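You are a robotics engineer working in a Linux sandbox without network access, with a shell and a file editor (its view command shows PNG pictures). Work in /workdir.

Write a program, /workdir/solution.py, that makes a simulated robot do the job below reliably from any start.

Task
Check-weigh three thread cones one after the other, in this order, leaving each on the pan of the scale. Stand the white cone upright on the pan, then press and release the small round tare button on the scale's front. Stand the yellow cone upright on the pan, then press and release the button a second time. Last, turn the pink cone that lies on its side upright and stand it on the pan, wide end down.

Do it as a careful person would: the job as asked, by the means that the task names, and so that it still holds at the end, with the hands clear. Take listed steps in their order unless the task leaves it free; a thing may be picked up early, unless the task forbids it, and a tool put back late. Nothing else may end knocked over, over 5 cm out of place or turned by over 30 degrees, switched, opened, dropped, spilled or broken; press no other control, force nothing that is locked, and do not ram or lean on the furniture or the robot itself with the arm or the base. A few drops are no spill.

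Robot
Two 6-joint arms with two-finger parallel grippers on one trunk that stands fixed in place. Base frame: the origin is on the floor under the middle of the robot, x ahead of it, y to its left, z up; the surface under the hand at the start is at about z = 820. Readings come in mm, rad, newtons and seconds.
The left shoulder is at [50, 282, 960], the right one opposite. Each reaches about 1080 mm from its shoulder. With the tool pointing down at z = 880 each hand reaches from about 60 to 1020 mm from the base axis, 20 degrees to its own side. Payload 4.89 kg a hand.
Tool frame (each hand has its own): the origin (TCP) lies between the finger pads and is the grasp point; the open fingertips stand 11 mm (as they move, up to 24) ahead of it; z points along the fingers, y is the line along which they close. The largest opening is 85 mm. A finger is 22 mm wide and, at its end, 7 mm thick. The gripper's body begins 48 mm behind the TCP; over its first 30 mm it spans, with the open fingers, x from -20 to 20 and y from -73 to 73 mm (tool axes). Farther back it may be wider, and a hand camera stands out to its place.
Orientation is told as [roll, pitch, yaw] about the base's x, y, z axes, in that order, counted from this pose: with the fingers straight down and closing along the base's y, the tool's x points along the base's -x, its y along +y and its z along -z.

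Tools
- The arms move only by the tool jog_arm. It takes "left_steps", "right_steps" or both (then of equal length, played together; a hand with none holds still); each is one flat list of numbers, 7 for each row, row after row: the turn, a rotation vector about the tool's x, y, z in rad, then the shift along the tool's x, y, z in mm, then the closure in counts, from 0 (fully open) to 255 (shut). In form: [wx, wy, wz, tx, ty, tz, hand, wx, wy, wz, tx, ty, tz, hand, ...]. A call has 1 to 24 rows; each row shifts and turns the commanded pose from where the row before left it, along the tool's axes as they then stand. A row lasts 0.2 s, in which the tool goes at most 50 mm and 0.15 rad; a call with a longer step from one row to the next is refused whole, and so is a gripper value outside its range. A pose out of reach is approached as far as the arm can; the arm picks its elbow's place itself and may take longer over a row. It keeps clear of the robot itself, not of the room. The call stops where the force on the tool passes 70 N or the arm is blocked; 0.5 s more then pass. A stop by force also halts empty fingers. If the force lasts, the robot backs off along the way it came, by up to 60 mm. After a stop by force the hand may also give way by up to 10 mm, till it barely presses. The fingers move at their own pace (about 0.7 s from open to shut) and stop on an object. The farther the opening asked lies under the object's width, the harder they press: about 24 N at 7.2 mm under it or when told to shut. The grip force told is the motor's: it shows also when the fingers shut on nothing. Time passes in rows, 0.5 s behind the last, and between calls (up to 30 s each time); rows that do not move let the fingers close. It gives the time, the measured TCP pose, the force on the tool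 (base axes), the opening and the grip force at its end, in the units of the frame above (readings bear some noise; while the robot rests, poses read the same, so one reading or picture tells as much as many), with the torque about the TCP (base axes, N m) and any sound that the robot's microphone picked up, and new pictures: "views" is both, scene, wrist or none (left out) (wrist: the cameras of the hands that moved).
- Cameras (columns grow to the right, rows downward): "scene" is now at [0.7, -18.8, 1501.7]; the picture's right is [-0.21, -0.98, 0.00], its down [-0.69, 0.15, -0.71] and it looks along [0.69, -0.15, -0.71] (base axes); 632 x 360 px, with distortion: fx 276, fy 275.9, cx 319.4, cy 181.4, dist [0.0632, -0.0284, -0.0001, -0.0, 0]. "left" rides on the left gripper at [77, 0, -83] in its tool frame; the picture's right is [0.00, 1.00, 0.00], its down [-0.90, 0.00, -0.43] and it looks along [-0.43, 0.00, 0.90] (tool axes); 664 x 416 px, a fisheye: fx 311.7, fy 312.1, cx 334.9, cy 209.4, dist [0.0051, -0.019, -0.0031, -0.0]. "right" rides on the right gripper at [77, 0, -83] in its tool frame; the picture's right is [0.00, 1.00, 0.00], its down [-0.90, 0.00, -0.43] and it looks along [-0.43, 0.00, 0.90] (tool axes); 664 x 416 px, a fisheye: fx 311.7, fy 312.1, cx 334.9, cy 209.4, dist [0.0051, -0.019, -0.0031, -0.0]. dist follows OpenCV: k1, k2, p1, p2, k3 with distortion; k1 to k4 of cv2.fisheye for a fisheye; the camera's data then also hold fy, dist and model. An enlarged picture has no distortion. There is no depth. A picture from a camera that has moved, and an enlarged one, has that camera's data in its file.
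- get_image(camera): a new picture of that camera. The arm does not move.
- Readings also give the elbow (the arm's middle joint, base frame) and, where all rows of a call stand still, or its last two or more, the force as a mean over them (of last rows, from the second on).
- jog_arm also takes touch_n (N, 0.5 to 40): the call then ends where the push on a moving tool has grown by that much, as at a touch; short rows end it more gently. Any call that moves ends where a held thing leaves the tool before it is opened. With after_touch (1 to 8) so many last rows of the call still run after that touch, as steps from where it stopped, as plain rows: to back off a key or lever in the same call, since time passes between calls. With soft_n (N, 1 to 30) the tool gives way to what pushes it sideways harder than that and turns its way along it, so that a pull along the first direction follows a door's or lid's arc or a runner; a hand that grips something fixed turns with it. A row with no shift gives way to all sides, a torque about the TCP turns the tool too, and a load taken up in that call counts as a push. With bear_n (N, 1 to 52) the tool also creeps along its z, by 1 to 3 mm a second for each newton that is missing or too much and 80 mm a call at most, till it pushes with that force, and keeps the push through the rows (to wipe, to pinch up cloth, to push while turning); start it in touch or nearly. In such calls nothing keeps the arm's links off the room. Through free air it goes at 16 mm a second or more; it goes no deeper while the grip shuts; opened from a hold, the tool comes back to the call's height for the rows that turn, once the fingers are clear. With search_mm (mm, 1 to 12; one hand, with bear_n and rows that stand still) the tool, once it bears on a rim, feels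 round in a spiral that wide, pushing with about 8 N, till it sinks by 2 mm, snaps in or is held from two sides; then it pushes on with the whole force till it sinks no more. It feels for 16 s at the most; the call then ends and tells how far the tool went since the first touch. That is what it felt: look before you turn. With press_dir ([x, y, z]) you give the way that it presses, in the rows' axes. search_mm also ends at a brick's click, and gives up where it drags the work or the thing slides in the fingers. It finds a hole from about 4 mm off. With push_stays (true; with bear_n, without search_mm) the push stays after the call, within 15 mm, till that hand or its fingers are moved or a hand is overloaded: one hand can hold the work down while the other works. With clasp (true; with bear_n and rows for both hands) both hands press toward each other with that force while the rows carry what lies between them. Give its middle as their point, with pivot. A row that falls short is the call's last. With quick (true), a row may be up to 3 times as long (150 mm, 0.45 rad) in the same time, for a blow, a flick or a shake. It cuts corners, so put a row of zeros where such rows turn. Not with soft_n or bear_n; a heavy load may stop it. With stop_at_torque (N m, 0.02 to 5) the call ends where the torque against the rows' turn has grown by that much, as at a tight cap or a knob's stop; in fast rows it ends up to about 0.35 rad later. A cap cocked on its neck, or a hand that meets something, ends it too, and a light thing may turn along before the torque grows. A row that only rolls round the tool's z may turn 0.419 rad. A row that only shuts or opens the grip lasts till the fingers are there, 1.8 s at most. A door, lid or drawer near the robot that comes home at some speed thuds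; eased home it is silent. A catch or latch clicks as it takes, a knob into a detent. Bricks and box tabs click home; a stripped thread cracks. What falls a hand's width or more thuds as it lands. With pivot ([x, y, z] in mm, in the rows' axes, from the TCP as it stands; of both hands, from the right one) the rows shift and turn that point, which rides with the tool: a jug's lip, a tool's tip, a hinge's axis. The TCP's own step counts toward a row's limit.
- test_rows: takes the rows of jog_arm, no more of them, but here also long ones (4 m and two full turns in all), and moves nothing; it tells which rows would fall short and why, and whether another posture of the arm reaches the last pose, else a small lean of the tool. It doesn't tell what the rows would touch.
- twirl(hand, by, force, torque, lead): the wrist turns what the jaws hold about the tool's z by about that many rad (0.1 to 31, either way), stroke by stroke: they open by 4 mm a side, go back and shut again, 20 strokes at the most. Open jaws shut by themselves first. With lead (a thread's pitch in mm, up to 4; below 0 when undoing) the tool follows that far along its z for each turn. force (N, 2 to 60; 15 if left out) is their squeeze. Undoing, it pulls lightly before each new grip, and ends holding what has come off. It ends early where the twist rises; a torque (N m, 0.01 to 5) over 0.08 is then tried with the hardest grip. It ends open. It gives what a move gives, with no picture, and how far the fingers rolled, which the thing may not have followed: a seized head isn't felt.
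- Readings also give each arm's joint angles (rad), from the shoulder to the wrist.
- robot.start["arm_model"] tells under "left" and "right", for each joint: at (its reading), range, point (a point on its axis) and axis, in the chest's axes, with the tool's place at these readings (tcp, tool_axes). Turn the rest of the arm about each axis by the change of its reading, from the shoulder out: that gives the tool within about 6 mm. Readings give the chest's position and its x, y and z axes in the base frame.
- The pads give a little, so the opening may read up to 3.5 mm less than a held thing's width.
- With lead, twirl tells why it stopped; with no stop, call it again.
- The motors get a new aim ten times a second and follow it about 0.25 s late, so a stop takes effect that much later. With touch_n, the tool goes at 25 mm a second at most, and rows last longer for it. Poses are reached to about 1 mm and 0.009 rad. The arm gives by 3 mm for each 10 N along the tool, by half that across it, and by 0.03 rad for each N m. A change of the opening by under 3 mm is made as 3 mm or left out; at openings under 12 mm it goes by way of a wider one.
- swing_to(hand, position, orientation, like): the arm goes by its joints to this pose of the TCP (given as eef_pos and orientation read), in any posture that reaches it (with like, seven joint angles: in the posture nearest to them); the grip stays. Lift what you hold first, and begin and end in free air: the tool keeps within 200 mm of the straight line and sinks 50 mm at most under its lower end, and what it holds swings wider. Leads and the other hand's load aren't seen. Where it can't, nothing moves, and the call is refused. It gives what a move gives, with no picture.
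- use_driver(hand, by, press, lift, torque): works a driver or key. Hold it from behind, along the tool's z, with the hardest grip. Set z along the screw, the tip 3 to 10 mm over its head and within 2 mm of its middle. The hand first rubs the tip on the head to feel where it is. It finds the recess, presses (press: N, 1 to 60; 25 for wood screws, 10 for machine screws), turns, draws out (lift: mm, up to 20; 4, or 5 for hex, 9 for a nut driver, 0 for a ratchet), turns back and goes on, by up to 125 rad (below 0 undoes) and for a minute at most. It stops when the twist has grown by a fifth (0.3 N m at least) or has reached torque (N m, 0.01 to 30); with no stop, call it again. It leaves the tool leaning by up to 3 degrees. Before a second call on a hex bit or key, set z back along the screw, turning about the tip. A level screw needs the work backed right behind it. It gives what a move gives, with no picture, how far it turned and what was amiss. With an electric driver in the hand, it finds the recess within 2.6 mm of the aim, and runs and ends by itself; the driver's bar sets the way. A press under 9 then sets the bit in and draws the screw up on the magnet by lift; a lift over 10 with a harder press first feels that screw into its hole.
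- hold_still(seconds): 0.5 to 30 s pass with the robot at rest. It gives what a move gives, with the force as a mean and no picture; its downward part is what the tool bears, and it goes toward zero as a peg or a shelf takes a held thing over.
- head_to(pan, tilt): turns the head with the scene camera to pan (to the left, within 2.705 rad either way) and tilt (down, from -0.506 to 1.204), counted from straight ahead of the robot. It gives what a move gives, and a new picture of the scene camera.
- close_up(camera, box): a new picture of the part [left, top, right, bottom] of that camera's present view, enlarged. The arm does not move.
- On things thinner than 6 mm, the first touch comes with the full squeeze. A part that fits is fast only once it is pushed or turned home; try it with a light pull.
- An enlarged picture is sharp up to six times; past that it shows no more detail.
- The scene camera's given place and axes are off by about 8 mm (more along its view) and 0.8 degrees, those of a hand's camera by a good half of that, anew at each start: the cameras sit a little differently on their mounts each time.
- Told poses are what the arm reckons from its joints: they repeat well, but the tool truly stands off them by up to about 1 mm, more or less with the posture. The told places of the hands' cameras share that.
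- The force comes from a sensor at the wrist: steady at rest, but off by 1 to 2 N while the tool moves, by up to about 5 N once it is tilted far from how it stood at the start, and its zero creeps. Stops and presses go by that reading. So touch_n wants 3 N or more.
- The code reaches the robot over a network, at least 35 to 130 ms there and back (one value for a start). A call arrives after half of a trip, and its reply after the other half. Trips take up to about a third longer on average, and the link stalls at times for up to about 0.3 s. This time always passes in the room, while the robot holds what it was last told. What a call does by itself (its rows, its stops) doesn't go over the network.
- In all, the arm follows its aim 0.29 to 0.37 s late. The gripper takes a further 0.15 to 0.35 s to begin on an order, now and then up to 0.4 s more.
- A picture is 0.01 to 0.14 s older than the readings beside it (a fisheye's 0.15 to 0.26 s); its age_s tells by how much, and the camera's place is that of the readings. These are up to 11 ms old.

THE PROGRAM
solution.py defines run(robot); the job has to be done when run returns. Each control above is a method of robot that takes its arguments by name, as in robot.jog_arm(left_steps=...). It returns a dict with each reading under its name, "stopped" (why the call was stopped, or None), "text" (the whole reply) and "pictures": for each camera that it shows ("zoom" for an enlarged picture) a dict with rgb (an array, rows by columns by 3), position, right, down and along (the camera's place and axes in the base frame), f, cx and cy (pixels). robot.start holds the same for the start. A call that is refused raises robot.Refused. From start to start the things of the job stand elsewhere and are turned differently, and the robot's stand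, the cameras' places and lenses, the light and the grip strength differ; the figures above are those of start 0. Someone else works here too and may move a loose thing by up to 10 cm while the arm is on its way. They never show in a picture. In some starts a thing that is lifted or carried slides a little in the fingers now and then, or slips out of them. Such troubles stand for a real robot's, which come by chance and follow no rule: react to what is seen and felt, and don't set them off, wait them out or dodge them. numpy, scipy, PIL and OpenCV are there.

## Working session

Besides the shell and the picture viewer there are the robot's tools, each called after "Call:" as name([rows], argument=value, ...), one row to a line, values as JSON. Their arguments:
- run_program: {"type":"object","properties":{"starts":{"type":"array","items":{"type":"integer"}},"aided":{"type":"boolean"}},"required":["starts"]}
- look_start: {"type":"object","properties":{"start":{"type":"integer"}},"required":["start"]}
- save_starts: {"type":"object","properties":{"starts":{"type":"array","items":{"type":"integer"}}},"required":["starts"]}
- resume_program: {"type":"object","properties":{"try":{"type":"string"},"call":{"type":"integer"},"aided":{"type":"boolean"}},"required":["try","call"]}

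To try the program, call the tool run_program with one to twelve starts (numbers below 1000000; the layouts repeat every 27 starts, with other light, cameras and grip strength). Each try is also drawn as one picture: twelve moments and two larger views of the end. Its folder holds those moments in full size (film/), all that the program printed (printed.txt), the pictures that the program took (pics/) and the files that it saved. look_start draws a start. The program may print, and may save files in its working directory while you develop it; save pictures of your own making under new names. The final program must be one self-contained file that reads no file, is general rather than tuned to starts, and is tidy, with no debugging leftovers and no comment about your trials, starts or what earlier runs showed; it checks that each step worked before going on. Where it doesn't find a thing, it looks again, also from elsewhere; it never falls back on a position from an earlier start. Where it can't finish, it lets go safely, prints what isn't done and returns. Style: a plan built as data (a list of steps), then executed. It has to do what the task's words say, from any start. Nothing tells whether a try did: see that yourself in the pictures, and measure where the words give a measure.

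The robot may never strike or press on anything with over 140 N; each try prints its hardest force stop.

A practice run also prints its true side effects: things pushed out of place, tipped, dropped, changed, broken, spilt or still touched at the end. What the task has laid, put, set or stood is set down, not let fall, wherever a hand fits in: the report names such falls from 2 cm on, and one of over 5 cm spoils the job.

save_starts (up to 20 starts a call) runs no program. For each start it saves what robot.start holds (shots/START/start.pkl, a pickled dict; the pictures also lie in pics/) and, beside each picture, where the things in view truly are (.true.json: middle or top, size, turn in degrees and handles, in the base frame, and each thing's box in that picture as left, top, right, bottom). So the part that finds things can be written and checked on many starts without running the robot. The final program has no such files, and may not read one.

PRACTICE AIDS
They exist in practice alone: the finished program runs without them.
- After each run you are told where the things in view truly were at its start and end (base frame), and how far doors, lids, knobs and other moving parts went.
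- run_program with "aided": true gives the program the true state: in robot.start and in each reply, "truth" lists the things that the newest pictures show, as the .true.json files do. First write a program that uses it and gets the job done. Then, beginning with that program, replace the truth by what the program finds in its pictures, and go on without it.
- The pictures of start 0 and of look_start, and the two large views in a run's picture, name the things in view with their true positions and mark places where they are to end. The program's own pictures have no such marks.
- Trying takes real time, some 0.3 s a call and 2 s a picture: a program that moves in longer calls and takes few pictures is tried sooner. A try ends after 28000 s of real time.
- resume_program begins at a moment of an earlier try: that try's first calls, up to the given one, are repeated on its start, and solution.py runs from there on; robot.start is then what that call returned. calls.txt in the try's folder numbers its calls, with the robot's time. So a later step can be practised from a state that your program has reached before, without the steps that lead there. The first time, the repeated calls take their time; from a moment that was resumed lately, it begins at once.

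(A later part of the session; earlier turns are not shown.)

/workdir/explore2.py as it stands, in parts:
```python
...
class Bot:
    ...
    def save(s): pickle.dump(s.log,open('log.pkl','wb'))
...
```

Call:
run_program(starts=[2047,3110,4523,5801,12345,23458,70001,135792,404040,777777,918273])

```text
start 2047: the program ran to its end; ended at 194 s after 106 calls; force stops 0; side effects: none; picture: runs/027_start2047/film.png
truly, at the start (base frame, mm): thread cone middle [411.0, 154.0, 874.0], turned -148.0 degrees; shop scale pan top [860.0, 170.0, 925.0], turned -90.0 degrees; shop scale tare button middle [696.0, 110.0, 884.0], slid to -0.0 (shut 0.0, open 2.0); thread cone middle [399.0, 48.0, 874.0], turned 42.0 degrees; thread cone middle [387.0, -169.0, 840.0], turned 180.0 degrees; spent cardboard core middle [560.0, 300.0, 874.0], turned 180.0 degrees; nail brush middle [570.0, 190.0, 837.0], turned -90.0 degrees; rubber stamp middle [560.0, -120.0, 859.0], turned -90.0 degrees; thread cone middle [560.0, -320.0, 874.0], turned -180.0 degrees; index card middle [555.0, 35.0, 821.0], turned -90.0 degrees; thread cone middle [640.0, -310.0, 874.0], turned -130.0 degrees; fresh shade label middle [645.0, 35.0, 822.0], turned -90.0 degrees; label backing card middle [645.0, 35.0, 821.0], turned -180.0 degrees
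truly, at the end (base frame, mm): thread cone middle [809.0, 88.0, 979.0], turned -139.0 degrees; shop scale pan top [860.0, 170.0, 925.0], turned -90.0 degrees; shop scale tare button middle [696.0, 110.0, 884.0], slid to -0.0 (shut 0.0, open 2.0); thread cone middle [808.0, 173.0, 979.0], turned 64.0 degrees; thread cone middle [812.0, 259.0, 979.0], turned 179.0 degrees; spent cardboard core middle [560.0, 300.0, 874.0], turned 180.0 degrees; nail brush middle [570.0, 190.0, 837.0], turned -90.0 degrees
truly, parts that move: shop scale tare button slides from 0 (shut) to 2 (open) mm: -0 at the start, -0 to 1.7 on the way, -0 at the end; supplies drawer slides from 0 (shut) to 320 (open) mm: 0 at the start, 0 to 0 on the way, 0 at the end; lid turns from 0 (shut) to 130 (open) degrees: -0 at the start, -0 to -0 on the way, -0 at the end; light switch rocker turns from -7 (shut) to 7 (open) degrees: 7 at the start, 7 to 7 on the way, 7 at the end
done: find the scale
done: stand the white cone on the pan
done: press and release the tare button
done: stand the yellow cone on the pan
done: press and release the tare button a second time
done: stand the pink cone on the pan, wide end down
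done: leave all three cones standing on the pan, hands clear

start 3110: the program ran to its end; ended at 190 s after 106 calls; force stops 0; side effects: none; picture: runs/027_start3110/film.png
truly, at the start (base frame, mm): thread cone middle [384.0, 153.0, 874.0], turned -33.0 degrees; shop scale pan top [810.0, 170.0, 925.0], turned -90.0 degrees; shop scale tare button middle [646.0, 110.0, 884.0], slid to -0.0 (shut 0.0, open 2.0); thread cone middle [350.0, 30.0, 874.0], turned 180.0 degrees; thread cone middle [337.0, -169.0, 840.0], turned 180.0 degrees; spent cardboard core middle [510.0, 300.0, 874.0], turned 180.0 degrees; rubber stamp middle [510.0, -120.0, 859.0], turned -90.0 degrees; nail brush middle [520.0, 190.0, 837.0], turned -90.0 degrees; index card middle [505.0, 35.0, 821.0], turned -90.0 degrees; thread cone middle [510.0, -320.0, 874.0], turned 180.0 degrees; thread cone middle [670.0, -220.0, 874.0], turned 70.0 degrees; ink pad middle [660.0, -90.0, 828.0], turned -90.0 degrees; fresh shade label middle [595.0, 35.0, 822.0], turned -90.0 degrees; thread cone middle [590.0, -310.0, 874.0], turned -130.0 degrees; label backing card middle [595.0, 35.0, 821.0], turned 180.0 degrees; shop scale middle [790.0, 170.0, 1030.0], turned -90.0 degrees
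truly, at the end (base frame, mm): thread cone middle [761.0, 86.0, 979.0], turned -22.0 degrees; shop scale pan top [810.0, 170.0, 925.0], turned -90.0 degrees; shop scale tare button middle [646.0, 110.0, 884.0], slid to -0.0 (shut 0.0, open 2.0); thread cone middle [757.0, 171.0, 979.0], turned -153.0 degrees; thread cone middle [762.0, 259.0, 979.0], turned 179.0 degrees; spent cardboard core middle [510.0, 300.0, 874.0], turned 180.0 degrees; nail brush middle [520.0, 190.0, 837.0], turned -90.0 degrees
truly, parts that move: shop scale tare button slides from 0 (shut) to 2 (open) mm: -0 at the start, -0 to 1.7 on the way, -0 at the end; lid turns from 0 (shut) to 130 (open) degrees: -0 at the start, -0 to -0 on the way, -0 at the end; light switch rocker turns from -7 (shut) to 7 (open) degrees: 7 at the start, 7 to 7 on the way, 7 at the end
done: find the scale
done: stand the white cone on the pan
done: press and release the tare button
done: stand the yellow cone on the pan
done: press and release the tare button a second time
done: stand the pink cone on the pan, wide end down
done: leave all three cones standing on the pan, hands clear

start 4523: the program ran to its end; ended at 271 s after 150 calls; force stops 0; side effects: none; picture: runs/027_start4523/film.png
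truly, at the start (base frame, mm): thread cone middle [353.0, 159.0, 874.0], turned 4.0 degrees; shop scale pan top [810.0, 170.0, 925.0], turned -90.0 degrees; shop scale tare button middle [646.0, 110.0, 884.0], slid to -0.0 (shut 0.0, open 2.0); thread cone middle [364.0, 18.0, 874.0], turned 164.0 degrees; thread cone middle [337.0, -169.0, 840.0], turned 180.0 degrees; spent cardboard core middle [510.0, 300.0, 874.0], turned 180.0 degrees; rubber stamp middle [510.0, -120.0, 859.0], turned -90.0 degrees; thread cone middle [670.0, -220.0, 874.0], turned 70.0 degrees; thread cone middle [590.0, -310.0, 874.0], turned -130.0 degrees; thread cone middle [510.0, -320.0, 874.0], turned 180.0 degrees; nail brush middle [520.0, 190.0, 837.0], turned -90.0 degrees; thread cone middle [670.0, -300.0, 874.0], turned -80.0 degrees; thread cone middle [740.0, -205.0, 874.0], turned 170.0 degrees; ink pad middle [660.0, -90.0, 828.0], turned -90.0 degrees; thread cone middle [534.0, -410.0, 877.0], turned -142.0 degrees; thread cone middle [745.0, -290.0, 874.0], turned 120.0 degrees
truly, at the end (base frame, mm): thread cone middle [759.0, 85.0, 979.0], turned 15.0 degrees; shop scale pan top [810.0, 170.0, 925.0], turned -90.0 degrees; shop scale tare button middle [646.0, 110.0, 884.0], slid to -0.0 (shut 0.0, open 2.0); thread cone middle [757.0, 170.0, 979.0], turned -169.0 degrees; thread cone middle [760.0, 259.0, 979.0], turned 145.0 degrees; spent cardboard core middle [510.0, 300.0, 874.0], turned 180.0 degrees; nail brush middle [520.0, 190.0, 837.0], turned -90.0 degrees
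truly, parts that move: shop scale tare button slides from 0 (shut) to 2 (open) mm: -0 at the start, -0 to 1.5 on the way, -0 at the end; supplies drawer slides from 0 (shut) to 320 (open) mm: 0 at the start, 0 to 0 on the way, 0 at the end; lid turns from 0 (shut) to 130 (open) degrees: -0 at the start, -0 to -0 on the way, -0 at the end; light switch rocker turns from -7 (shut) to 7 (open) degrees: 7 at the start, 7 to 7 on the way, 7 at the end
done: find the scale
white cone: the cone slipped out
done: stand the white cone on the pan
done: press and release the tare button
done: stand the yellow cone on the pan
done: press and release the tare button a second time
pink cone: the cone slipped out
done: stand the pink cone on the pan, wide end down
done: leave all three cones standing on the pan, hands clear

start 5801: the program ran to its end; ended at 198 s after 108 calls; force stops 0; side effects: none; picture: runs/027_start5801/film.png
truly, at the start (base frame, mm): thread cone middle [437.0, 117.0, 874.0], turned -104.0 degrees; shop scale pan top [860.0, 120.0, 925.0], turned -90.0 degrees; shop scale tare button middle [696.0, 60.0, 884.0], slid to -0.0 (shut 0.0, open 2.0); thread cone middle [400.0, -20.0, 874.0], turned 180.0 degrees; thread cone middle [387.0, -219.0, 840.0], turned 180.0 degrees; spent cardboard core middle [560.0, 250.0, 874.0], turned 180.0 degrees; thread cone middle [560.0, -370.0, 874.0], turned 180.0 degrees; thread cone middle [640.0, -360.0, 874.0], turned -130.0 degrees; rubber stamp middle [560.0, -170.0, 859.0], turned -90.0 degrees; thread cone middle [720.0, -270.0, 874.0], turned 70.0 degrees; thread cone middle [720.0, -350.0, 874.0], turned -80.0 degrees; nail brush middle [570.0, 140.0, 837.0], turned -90.0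 degrees; thread cone middle [584.0, -460.0, 877.0], turned -142.0 degrees; thread cone middle [635.0, -459.0, 877.0], turned -179.0 degrees; lid middle [697.0, -559.0, 1000.0], turned to 112.0 degrees (shut 0.0, open 130.0); thread cone middle [790.0, -255.0, 874.0], turned 170.0 degrees
truly, at the end (base frame, mm): thread cone middle [811.0, 35.0, 979.0], turned -93.0 degrees; shop scale pan top [860.0, 120.0, 925.0], turned -90.0 degrees; shop scale tare button middle [696.0, 60.0, 884.0], slid to -0.0 (shut 0.0, open 2.0); thread cone middle [807.0, 121.0, 979.0], turned -153.0 degrees; thread cone middle [813.0, 208.0, 979.0], turned 178.0 degrees; spent cardboard core middle [560.0, 250.0, 874.0], turned 180.0 degrees
truly, parts that move: shop scale tare button slides from 0 (shut) to 2 (open) mm: -0 at the start, -0 to 1.3 on the way, -0 at the end; lid turns from 0 (shut) to 130 (open) degrees: 112 at the start, -0 to 112 on the way, -0 at the end; supplies drawer slides from 0 (shut) to 320 (open) mm: 0 at the start, 0 to 0 on the way, 0 at the end; light switch rocker turns from -7 (shut) to 7 (open) degrees: 7 at the start, 7 to 7 on the way, 7 at the end
done: find the scale
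done: stand the white cone on the pan
done: press and release the tare button
done: stand the yellow cone on the pan
done: press and release the tare button a second time
done: stand the pink cone on the pan, wide end down
done: leave all three cones standing on the pan, hands clear

start 12345: the program ran to its end; ended at 203 s after 106 calls; force stops 0; side effects: none; picture: runs/027_start12345/film.png
truly, at the start (base frame, mm): thread cone middle [364.0, 186.0, 874.0], turned 146.0 degrees; shop scale pan top [810.0, 170.0, 925.0], turned -90.0 degrees; shop scale tare button middle [646.0, 110.0, 884.0], slid to -0.0 (shut 0.0, open 2.0); thread cone middle [347.0, 38.0, 874.0], turned -19.0 degrees; thread cone middle [337.0, -169.0, 840.0], turned 180.0 degrees; spent cardboard core middle [510.0, 300.0, 874.0], turned 180.0 degrees; nail brush middle [520.0, 190.0, 837.0], turned -90.0 degrees; rubber stamp middle [510.0, -120.0, 859.0], turned -90.0 degrees; shop scale middle [790.0, 170.0, 1030.0], turned -90.0 degrees; index card middle [505.0, 35.0, 821.0], turned -90.0 degrees; fresh shade label middle [595.0, 35.0, 822.0], turned -90.0 degrees; label backing card middle [595.0, 35.0, 821.0], turned 180.0 degrees; thread cone middle [510.0, -320.0, 874.0], turned 180.0 degrees
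truly, at the end (base frame, mm): thread cone middle [760.0, 85.0, 979.0], turned 151.0 degrees; shop scale pan top [810.0, 170.0, 925.0], turned -90.0 degrees; shop scale tare button middle [646.0, 110.0, 884.0], slid to -0.0 (shut 0.0, open 2.0); thread cone middle [758.0, 170.0, 979.0], turned 6.0 degrees; thread cone middle [763.0, 257.0, 979.0], turned 177.0 degrees; spent cardboard core middle [510.0, 300.0, 874.0], turned 180.0 degrees; nail brush middle [520.0, 190.0, 837.0], turned -90.0 degrees
truly, parts that move: shop scale tare button slides from 0 (shut) to 2 (open) mm: -0 at the start, -0 to 1.7 on the way, -0 at the end; supplies drawer slides from 0 (shut) to 320 (open) mm: 0 at the start, 0 to 0 on the way, 0 at the end; lid turns from 0 (shut) to 130 (open) degrees: -0 at the start, -0 to -0 on the way, -0 at the end; light switch rocker turns from -7 (shut) to 7 (open) degrees: 7 at the start, 7 to 7 on the way, 7 at the end
done: find the scale
done: stand the white cone on the pan
done: press and release the tare button
done: stand the yellow cone on the pan
done: press and release the tare button a second time
done: stand the pink cone on the pan, wide end down
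done: leave all three cones standing on the pan, hands clear

start 23458: the program ran to its end; ended at 190 s after 106 calls; force stops 0; side effects: none; picture: runs/027_start23458/film.png
truly, at the start (base frame, mm): thread cone middle [411.0, 154.0, 874.0], turned -148.0 degrees; shop scale pan top [860.0, 170.0, 925.0], turned -90.0 degrees; shop scale tare button middle [696.0, 110.0, 884.0], slid to -0.0 (shut 0.0, open 2.0); thread cone middle [399.0, 48.0, 874.0], turned 42.0 degrees; thread cone middle [387.0, -169.0, 840.0], turned 180.0 degrees; rubber stamp middle [560.0, -120.0, 859.0], turned -90.0 degrees; spent cardboard core middle [560.0, 300.0, 874.0], turned 180.0 degrees; thread cone middle [560.0, -320.0, 874.0], turned 180.0 degrees; nail brush middle [570.0, 190.0, 837.0], turned -90.0 degrees; index card middle [555.0, 35.0, 821.0], turned -90.0 degrees; thread cone middle [640.0, -310.0, 874.0], turned -130.0 degrees; thread cone middle [720.0, -220.0, 874.0], turned 70.0 degrees; ink pad middle [710.0, -90.0, 828.0], turned -90.0 degrees
truly, at the end (base frame, mm): thread cone middle [809.0, 85.0, 979.0], turned -140.0 degrees; shop scale pan top [860.0, 170.0, 925.0], turned -90.0 degrees; shop scale tare button middle [696.0, 110.0, 884.0], slid to -0.0 (shut 0.0, open 2.0); thread cone middle [808.0, 171.0, 979.0], turned 63.0 degrees; thread cone middle [815.0, 259.0, 979.0], turned 178.0 degrees; spent cardboard core middle [560.0, 300.0, 874.0], turned 180.0 degrees; nail brush middle [570.0, 190.0, 837.0], turned -90.0 degrees
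truly, parts that move: shop scale tare button slides from 0 (shut) to 2 (open) mm: -0 at the start, -0 to 1.1 on the way, -0 at the end; supplies drawer slides from 0 (shut) to 320 (open) mm: 0 at the start, 0 to 0 on the way, 0 at the end; lid turns from 0 (shut) to 130 (open) degrees: -0 at the start, -0 to -0 on the way, -0 at the end; light switch rocker turns from -7 (shut) to 7 (open) degrees: 7 at the start, 7 to 7 on the way, 7 at the end
done: find the scale
done: stand the white cone on the pan
done: press and release the tare button
done: stand the yellow cone on the pan
done: press and release the tare button a second time
done: stand the pink cone on the pan, wide end down
done: leave all three cones standing on the pan, hands clear

start 70001: the program ran to its end; ended at 293 s after 175 calls; force stops 0; side effects: none; picture: runs/027_start70001/film.png
truly, at the start (base frame, mm): thread cone middle [356.0, 119.0, 874.0], turned -117.0 degrees; shop scale pan top [810.0, 120.0, 925.0], turned -90.0 degrees; shop scale tare button middle [646.0, 60.0, 884.0], slid to -0.0 (shut 0.0, open 2.0); thread cone middle [363.0, -22.0, 874.0], turned -72.0 degrees; thread cone middle [337.0, -219.0, 840.0], turned 180.0 degrees; spent cardboard core middle [510.0, 250.0, 874.0], turned 180.0 degrees; rubber stamp middle [510.0, -170.0, 859.0], turned -90.0 degrees; nail brush middle [520.0, 140.0, 837.0], turned -90.0 degrees; index card middle [505.0, -15.0, 821.0], turned -90.0 degrees; thread cone middle [510.0, -370.0, 874.0], turned -180.0 degrees; ink pad middle [660.0, -140.0, 828.0], turned -90.0 degrees; fresh shade label middle [595.0, -15.0, 822.0], turned -90.0 degrees; label backing card middle [595.0, -15.0, 821.0], turned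 -180.0 degrees; thread cone middle [670.0, -270.0, 874.0], turned 70.0 degrees; thread cone middle [590.0, -360.0, 874.0], turned -130.0 degrees; thread cone middle [670.0, -350.0, 874.0], turned -80.0 degrees
truly, at the end (base frame, mm): thread cone middle [760.0, 35.0, 979.0], turned -101.0 degrees; shop scale pan top [810.0, 120.0, 925.0], turned -90.0 degrees; shop scale tare button middle [646.0, 60.0, 884.0], slid to -0.0 (shut 0.0, open 2.0); thread cone middle [757.0, 120.0, 979.0], turned -39.0 degrees; thread cone middle [764.0, 208.0, 979.0], turned 168.0 degrees; spent cardboard core middle [510.0, 250.0, 874.0], turned 180.0 degrees; nail brush middle [520.0, 140.0, 837.0], turned -90.0 degrees
truly, parts that move: shop scale tare button slides from 0 (shut) to 2 (open) mm: -0 at the start, -0 to 1.7 on the way, -0 at the end; lid turns from 0 (shut) to 130 (open) degrees: -0 at the start, -0 to -0 on the way, -0 at the end; light switch rocker turns from -7 (shut) to 7 (open) degrees: 7 at the start, 7 to 7 on the way, 7 at the end
done: find the scale
white cone: the cone slipped out
done: stand the white cone on the pan
done: press and release the tare button
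yellow cone: the cone slipped out
yellow cone: the cone slipped out
yellow cone: the cone slipped out
done: stand the yellow cone on the pan
done: press and release the tare button a second time
pink cone: the cone slipped out
done: stand the pink cone on the pan, wide end down
done: leave all three cones standing on the pan, hands clear

start 135792: the program ran to its end; ended at 225 s after 124 calls; force stops 0; side effects: none; picture: runs/027_start135792/film.png
truly, at the start (base frame, mm): thread cone middle [402.0, 109.0, 874.0], turned 61.0 degrees; shop scale pan top [860.0, 120.0, 925.0], turned -90.0 degrees; shop scale tare button middle [696.0, 60.0, 884.0], slid to -0.0 (shut 0.0, open 2.0); thread cone middle [400.0, -20.0, 874.0], turned 180.0 degrees; thread cone middle [387.0, -219.0, 840.0], turned 180.0 degrees; spent cardboard core middle [560.0, 250.0, 874.0], turned 180.0 degrees; nail brush middle [570.0, 140.0, 837.0], turned -90.0 degrees; rubber stamp middle [560.0, -170.0, 859.0], turned -90.0 degrees; index card middle [555.0, -15.0, 821.0], turned -90.0 degrees; shop scale middle [840.0, 120.0, 1030.0], turned -90.0 degrees; thread cone middle [560.0, -370.0, 874.0], turned -180.0 degrees; thread cone middle [640.0, -360.0, 874.0], turned -130.0 degrees; fresh shade label middle [645.0, -15.0, 822.0], turned -90.0 degrees; label backing card middle [645.0, -15.0, 821.0], turned -180.0 degrees; ink pad middle [710.0, -140.0, 828.0], turned -90.0 degrees; thread cone middle [720.0, -270.0, 874.0], turned 70.0 degrees
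truly, at the end (base frame, mm): thread cone middle [812.0, 37.0, 979.0], turned 72.0 degrees; shop scale pan top [860.0, 120.0, 925.0], turned -90.0 degrees; shop scale tare button middle [696.0, 60.0, 884.0], slid to -0.0 (shut 0.0, open 2.0); thread cone middle [808.0, 121.0, 979.0], turned -152.0 degrees; thread cone middle [806.0, 211.0, 979.0], turned 175.0 degrees; spent cardboard core middle [560.0, 250.0, 874.0], turned 180.0 degrees
truly, parts that move: shop scale tare button slides from 0 (shut) to 2 (open) mm: -0 at the start, -0 to 1.2 on the way, -0 at the end; supplies drawer slides from 0 (shut) to 320 (open) mm: 0 at the start, 0 to 0 on the way, 0 at the end; lid turns from 0 (shut) to 130 (open) degrees: -0 at the start, -0 to -0 on the way, -0 at the end; light switch rocker turns from -7 (shut) to 7 (open) degrees: 7 at the start, 7 to 7 on the way, 7 at the end
done: find the scale
done: stand the white cone on the pan
done: press and release the tare button
done: stand the yellow cone on the pan
done: press and release the tare button a second time
pink cone: the cone slipped out
done: stand the pink cone on the pan, wide end down
done: leave all three cones standing on the pan, hands clear

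start 404040: the program ran to its end; ended at 187 s after 106 calls; force stops 0; side effects: none; picture: runs/027_start404040/film.png
truly, at the start (base frame, mm): thread cone middle [357.0, 183.0, 874.0], turned -149.0 degrees; shop scale pan top [810.0, 170.0, 925.0], turned -90.0 degrees; shop scale tare button middle [646.0, 110.0, 884.0], slid to -0.0 (shut 0.0, open 2.0); thread cone middle [350.0, 30.0, 874.0], turned 180.0 degrees; thread cone middle [337.0, -169.0, 840.0], turned 180.0 degrees; spent cardboard core middle [510.0, 300.0, 874.0], turned 180.0 degrees; rubber stamp middle [510.0, -120.0, 859.0], turned -90.0 degrees; nail brush middle [520.0, 190.0, 837.0], turned -90.0 degrees; thread cone middle [510.0, -320.0, 874.0], turned 180.0 degrees; index card middle [505.0, 35.0, 821.0], turned -90.0 degrees; thread cone middle [670.0, -220.0, 874.0], turned 70.0 degrees; thread cone middle [590.0, -310.0, 874.0], turned -130.0 degrees; ink pad middle [660.0, -90.0, 828.0], turned -90.0 degrees; fresh shade label middle [595.0, 35.0, 822.0], turned -90.0 degrees; label backing card middle [595.0, 35.0, 821.0], turned 180.0 degrees; thread cone middle [670.0, -300.0, 874.0], turned -80.0 degrees
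truly, at the end (base frame, mm): thread cone middle [758.0, 84.0, 979.0], turned -143.0 degrees; shop scale pan top [810.0, 170.0, 925.0], turned -90.0 degrees; shop scale tare button middle [646.0, 110.0, 884.0], slid to -0.0 (shut 0.0, open 2.0); thread cone middle [759.0, 169.0, 979.0], turned -154.0 degrees; thread cone middle [764.0, 258.0, 979.0], turned 177.0 degrees; spent cardboard core middle [510.0, 300.0, 874.0], turned 180.0 degrees; nail brush middle [520.0, 190.0, 837.0], turned -90.0 degrees
truly, parts that move: shop scale tare button slides from 0 (shut) to 2 (open) mm: -0 at the start, -0 to 1.2 on the way, -0 at the end; lid turns from 0 (shut) to 130 (open) degrees: -0 at the start, -0 to -0 on the way, -0 at the end; light switch rocker turns from -7 (shut) to 7 (open) degrees: 7 at the start, 7 to 7 on the way, 7 at the end
done: find the scale
done: stand the white cone on the pan
done: press and release the tare button
done: stand the yellow cone on the pan
done: press and release the tare button a second time
done: stand the pink cone on the pan, wide end down
done: leave all three cones standing on the pan, hands clear

start 777777: the program ran to its end; ended at 204 s after 108 calls; force stops 0; side effects: none; picture: runs/027_start777777/film.png
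truly, at the start (base frame, mm): thread cone middle [409.0, 131.0, 874.0], turned 4.0 degrees; shop scale pan top [860.0, 120.0, 925.0], turned -90.0 degrees; shop scale tare button middle [696.0, 60.0, 884.0], slid to -0.0 (shut 0.0, open 2.0); thread cone middle [400.0, -20.0, 874.0], turned 180.0 degrees; thread cone middle [387.0, -219.0, 840.0], turned 180.0 degrees; rubber stamp middle [560.0, -170.0, 859.0], turned -90.0 degrees; thread cone middle [560.0, -370.0, 874.0], turned 180.0 degrees; thread cone middle [640.0, -360.0, 874.0], turned -130.0 degrees; thread cone middle [720.0, -270.0, 874.0], turned 70.0 degrees; thread cone middle [584.0, -460.0, 877.0], turned -142.0 degrees; thread cone middle [720.0, -350.0, 874.0], turned -80.0 degrees; ink pad middle [710.0, -140.0, 828.0], turned -90.0 degrees; thread cone middle [635.0, -459.0, 877.0], turned -179.0 degrees; spent cardboard core middle [560.0, 250.0, 874.0], turned 180.0 degrees; index card middle [555.0, -15.0, 821.0], turned -90.0 degrees; thread cone middle [790.0, -255.0, 874.0], turned 170.0 degrees
truly, at the end (base frame, mm): thread cone middle [808.0, 36.0, 979.0], turned 16.0 degrees; shop scale pan top [860.0, 120.0, 925.0], turned -90.0 degrees; shop scale tare button middle [696.0, 60.0, 884.0], slid to -0.0 (shut 0.0, open 2.0); thread cone middle [808.0, 121.0, 979.0], turned -152.0 degrees; thread cone middle [814.0, 207.0, 979.0], turned 178.0 degrees; spent cardboard core middle [560.0, 250.0, 874.0], turned 180.0 degrees
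truly, parts that move: shop scale tare button slides from 0 (shut) to 2 (open) mm: -0 at the start, -0 to 1.2 on the way, -0 at the end; supplies drawer slides from 0 (shut) to 320 (open) mm: 0 at the start, 0 to 0 on the way, 0 at the end; lid turns from 0 (shut) to 130 (open) degrees: -0 at the start, -0 to -0 on the way, -0 at the end; light switch rocker turns from -7 (shut) to 7 (open) degrees: 7 at the start, 7 to 7 on the way, 7 at the end
done: find the scale
done: stand the white cone on the pan
done: press and release the tare button
done: stand the yellow cone on the pan
done: press and release the tare button a second time
done: stand the pink cone on the pan, wide end down
done: leave all three cones standing on the pan, hands clear

start 918273: the program ran to its end; ended at 198 s after 108 calls; force stops 0; side effects: none; picture: runs/027_start918273/film.png
truly, at the start (base frame, mm): thread cone middle [405.0, 103.0, 874.0], turned 136.0 degrees; shop scale pan top [860.0, 120.0, 925.0], turned -90.0 degrees; shop scale tare button middle [696.0, 60.0, 884.0], slid to -0.0 (shut 0.0, open 2.0); thread cone middle [419.0, -33.0, 874.0], turned -117.0 degrees; thread cone middle [387.0, -219.0, 840.0], turned 180.0 degrees; rubber stamp middle [560.0, -170.0, 859.0], turned -90.0 degrees; spent cardboard core middle [560.0, 250.0, 874.0], turned 180.0 degrees; thread cone middle [560.0, -370.0, 874.0], turned 180.0 degrees; thread cone middle [640.0, -360.0, 874.0], turned -130.0 degrees; nail brush middle [570.0, 140.0, 837.0], turned -90.0 degrees; thread cone middle [720.0, -270.0, 874.0], turned 70.0 degrees; thread cone middle [720.0, -350.0, 874.0], turned -80.0 degrees; ink pad middle [710.0, -140.0, 828.0], turned -90.0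 degrees; thread cone middle [584.0, -460.0, 877.0], turned -142.0 degrees; index card middle [555.0, -15.0, 821.0], turned -90.0 degrees; thread cone middle [635.0, -459.0, 877.0], turned -179.0 degrees
truly, at the end (base frame, mm): thread cone middle [810.0, 37.0, 979.0], turned 151.0 degrees; shop scale pan top [860.0, 120.0, 925.0], turned -90.0 degrees; shop scale tare button middle [696.0, 60.0, 884.0], slid to -0.0 (shut 0.0, open 2.0); thread cone middle [807.0, 122.0, 979.0], turned -90.0 degrees; thread cone middle [812.0, 209.0, 979.0], turned 179.0 degrees; spent cardboard core middle [560.0, 250.0, 874.0], turned 180.0 degrees
truly, parts that move: shop scale tare button slides from 0 (shut) to 2 (open) mm: -0 at the start, -0 to 1.2 on the way, -0 at the end; supplies drawer slides from 0 (shut) to 320 (open) mm: 0 at the start, 0 to 0 on the way, 0 at the end; lid turns from 0 (shut) to 130 (open) degrees: -0 at the start, -0 to -0 on the way, -0 at the end; light switch rocker turns from -7 (shut) to 7 (open) degrees: 7 at the start, 7 to 7 on the way, 7 at the end
done: find the scale
done: stand the white cone on the pan
done: press and release the tare button
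done: stand the yellow cone on the pan
done: press and release the tare button a second time
done: stand the pink cone on the pan, wide end down
done: leave all three cones standing on the pan, hands clear
```

```bash
cd /workdir && ls runs/027_start70001 runs/027_start70001/film; ls runs/027_start70001/pics | grep -v json | tr '\n' ' '; grep -c . runs/027_start70001/calls.txt; grep -i "click\|touch_n" runs/027_start2047/calls.txt | cut -c1-200 | head -12
```

```text
runs/027_start70001:
calls.txt
film
film.png
pics
printed.txt
solution.py

runs/027_start70001/film:
00_0s.png
01_12s.png
02_36s.png
03_57s.png
04_77s.png
05_95s.png
06_120s.png
07_142s.png
08_171s.png
09_206s.png
10_249s.png
11_293s.png
000_left.png 000_right.png 000_scene.png 006_scene.png 007_zoom.png 010_left.png 015_left.png 018_left.png 022_left.png 026_left.png 029_left.png 033_left.png 037_left.png 048_left.png 053_left.png 059_left.png 062_left.png 068_left.png 071_left.png 078_scene.png 079_zoom.png 082_left.png 087_left.png 098_left.png 102_left.png 113_left.png 117_left.png 128_left.png 132_left.png 137_left.png 140_left.png 145_left.png 148_left.png 155_scene.png 156_zoom.png 159_left.png 163_left.png 175_left.png 178_left.png 182_left.png 188_left.png 191_left.png 196_left.png 200_left.png 203_left.png 206_left.png 175
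```

```bash
cd /workdir && python3 - <<'EOF'
import glob
from PIL import Image, ImageDraw
runs=sorted(glob.glob('runs/026_*')+glob.glob('runs/027_*'))
W=Image.new('RGB',(4*400,3*330))
for i,r in enumerate(runs):
    last=Image.open(sorted(glob.glob(r+'/film/*.png'))[-1]).convert('RGB'); w,h=last.size
    crop=last.crop((int(w*.36),int(h*.22),int(w*.80),int(h*.72))).resize((400,255),Image.LANCZOS)
    z=sorted(glob.glob(r+'/pics/*_zoom.png'))[1:]
    x,y=400*(i%4),330*(i//4); W.paste(crop,(x,y))
    for j,f in enumerate(z[:5]): W.paste(Image.open(f).convert('RGB').resize((75,72)),(x+77*j,y+256))
    ImageDraw.Draw(W).text((x+4,y+4),r.split('_')[1],fill=(255,0,0))
W.save('v.png')
W=Image.new('RGB',(4*400,3*250))
for i,r in enumerate(runs):
    im=Image.open(sorted(glob.glob(r+'/pics/*_left.png'))[-1]).convert('RGB').crop((60,40,540,340)).resize((400,250))
    ImageDraw.Draw(im).text((4,4),r.split('_')[1],fill=(255,0,0)); W.paste(im,(400*(i%4),250*(i//4)))
W.save('v2.png')
EOF
md5sum solution.py runs/027_start70001/solution.py
```

```text
63b06f7c8d58a358e48789f7658d5f18  solution.py
63b06f7c8d58a358e48789f7658d5f18  runs/027_start70001/solution.py
```

View /workdir/v.png

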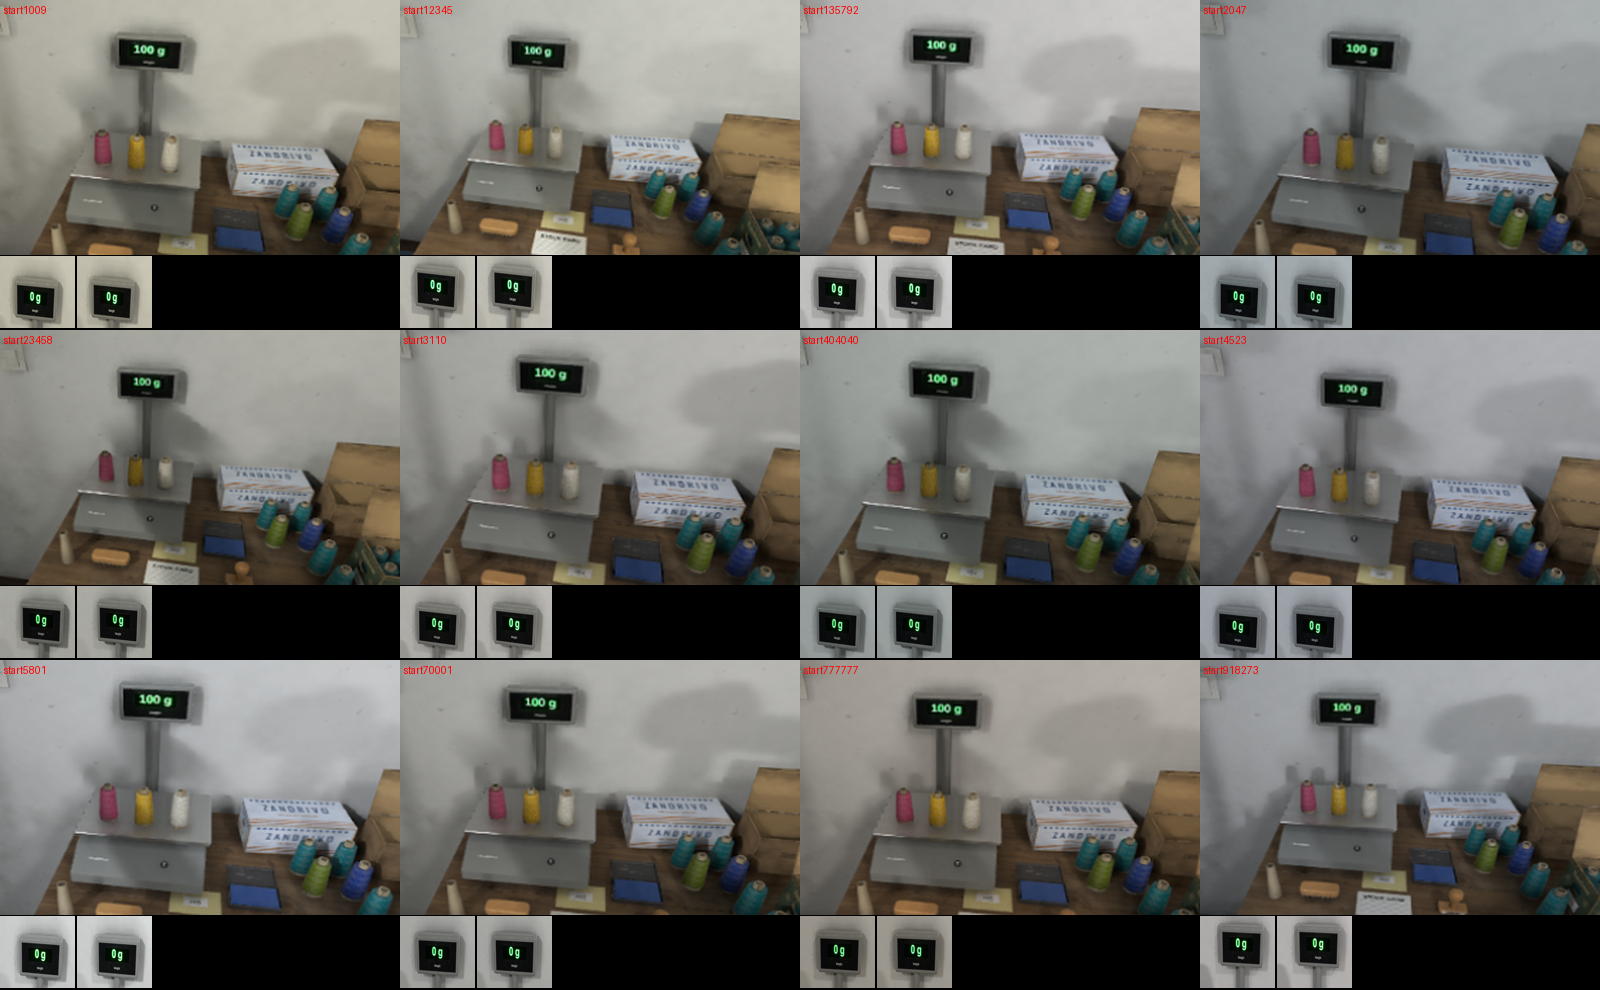

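View /workdir/v2.png

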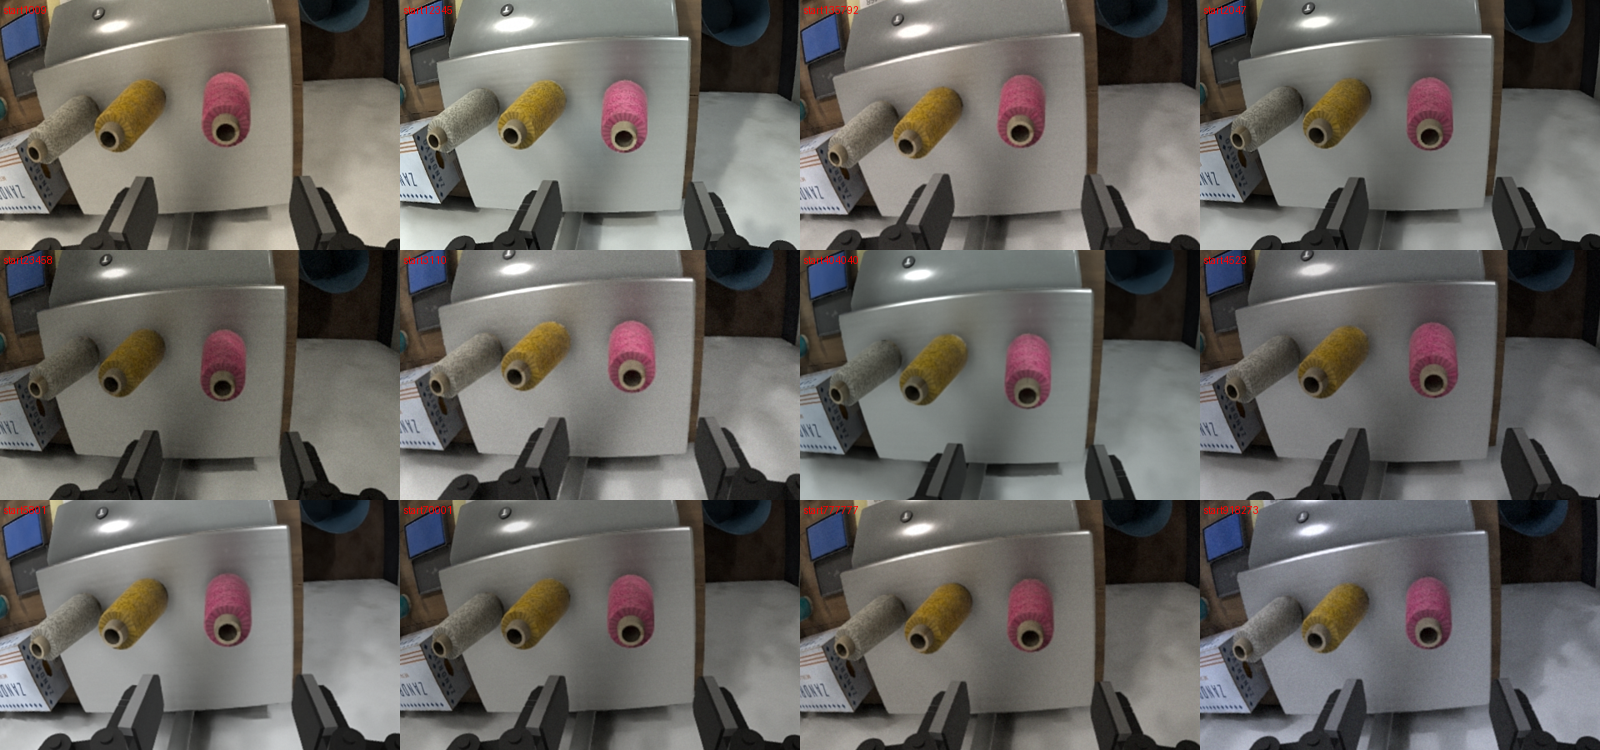

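View /workdir/runs/027_start5801/film.png

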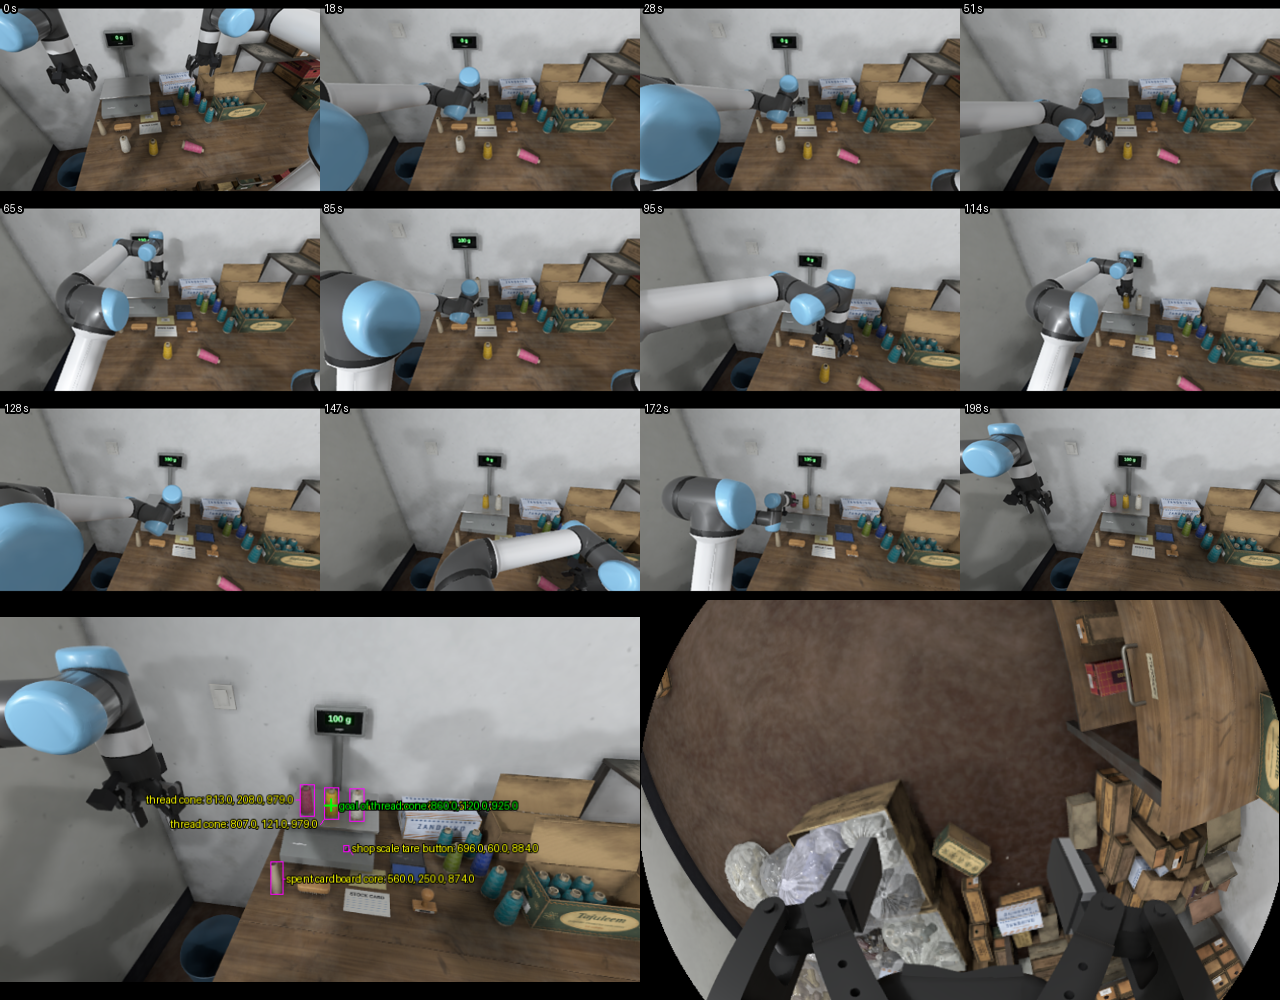

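```bash
cd /workdir && grep -c "slipped out" runs/026_*/printed.txt runs/027_*/printed.txt | grep -v ":0"; grep -hv "^done\|slipped out" runs/026_*/printed.txt runs/027_*/printed.txt; md5sum solution.py
```

```text
runs/027_start135792/printed.txt:1
runs/027_start4523/printed.txt:2
runs/027_start70001/printed.txt:5
63b06f7c8d58a358e48789f7658d5f18  solution.py
```

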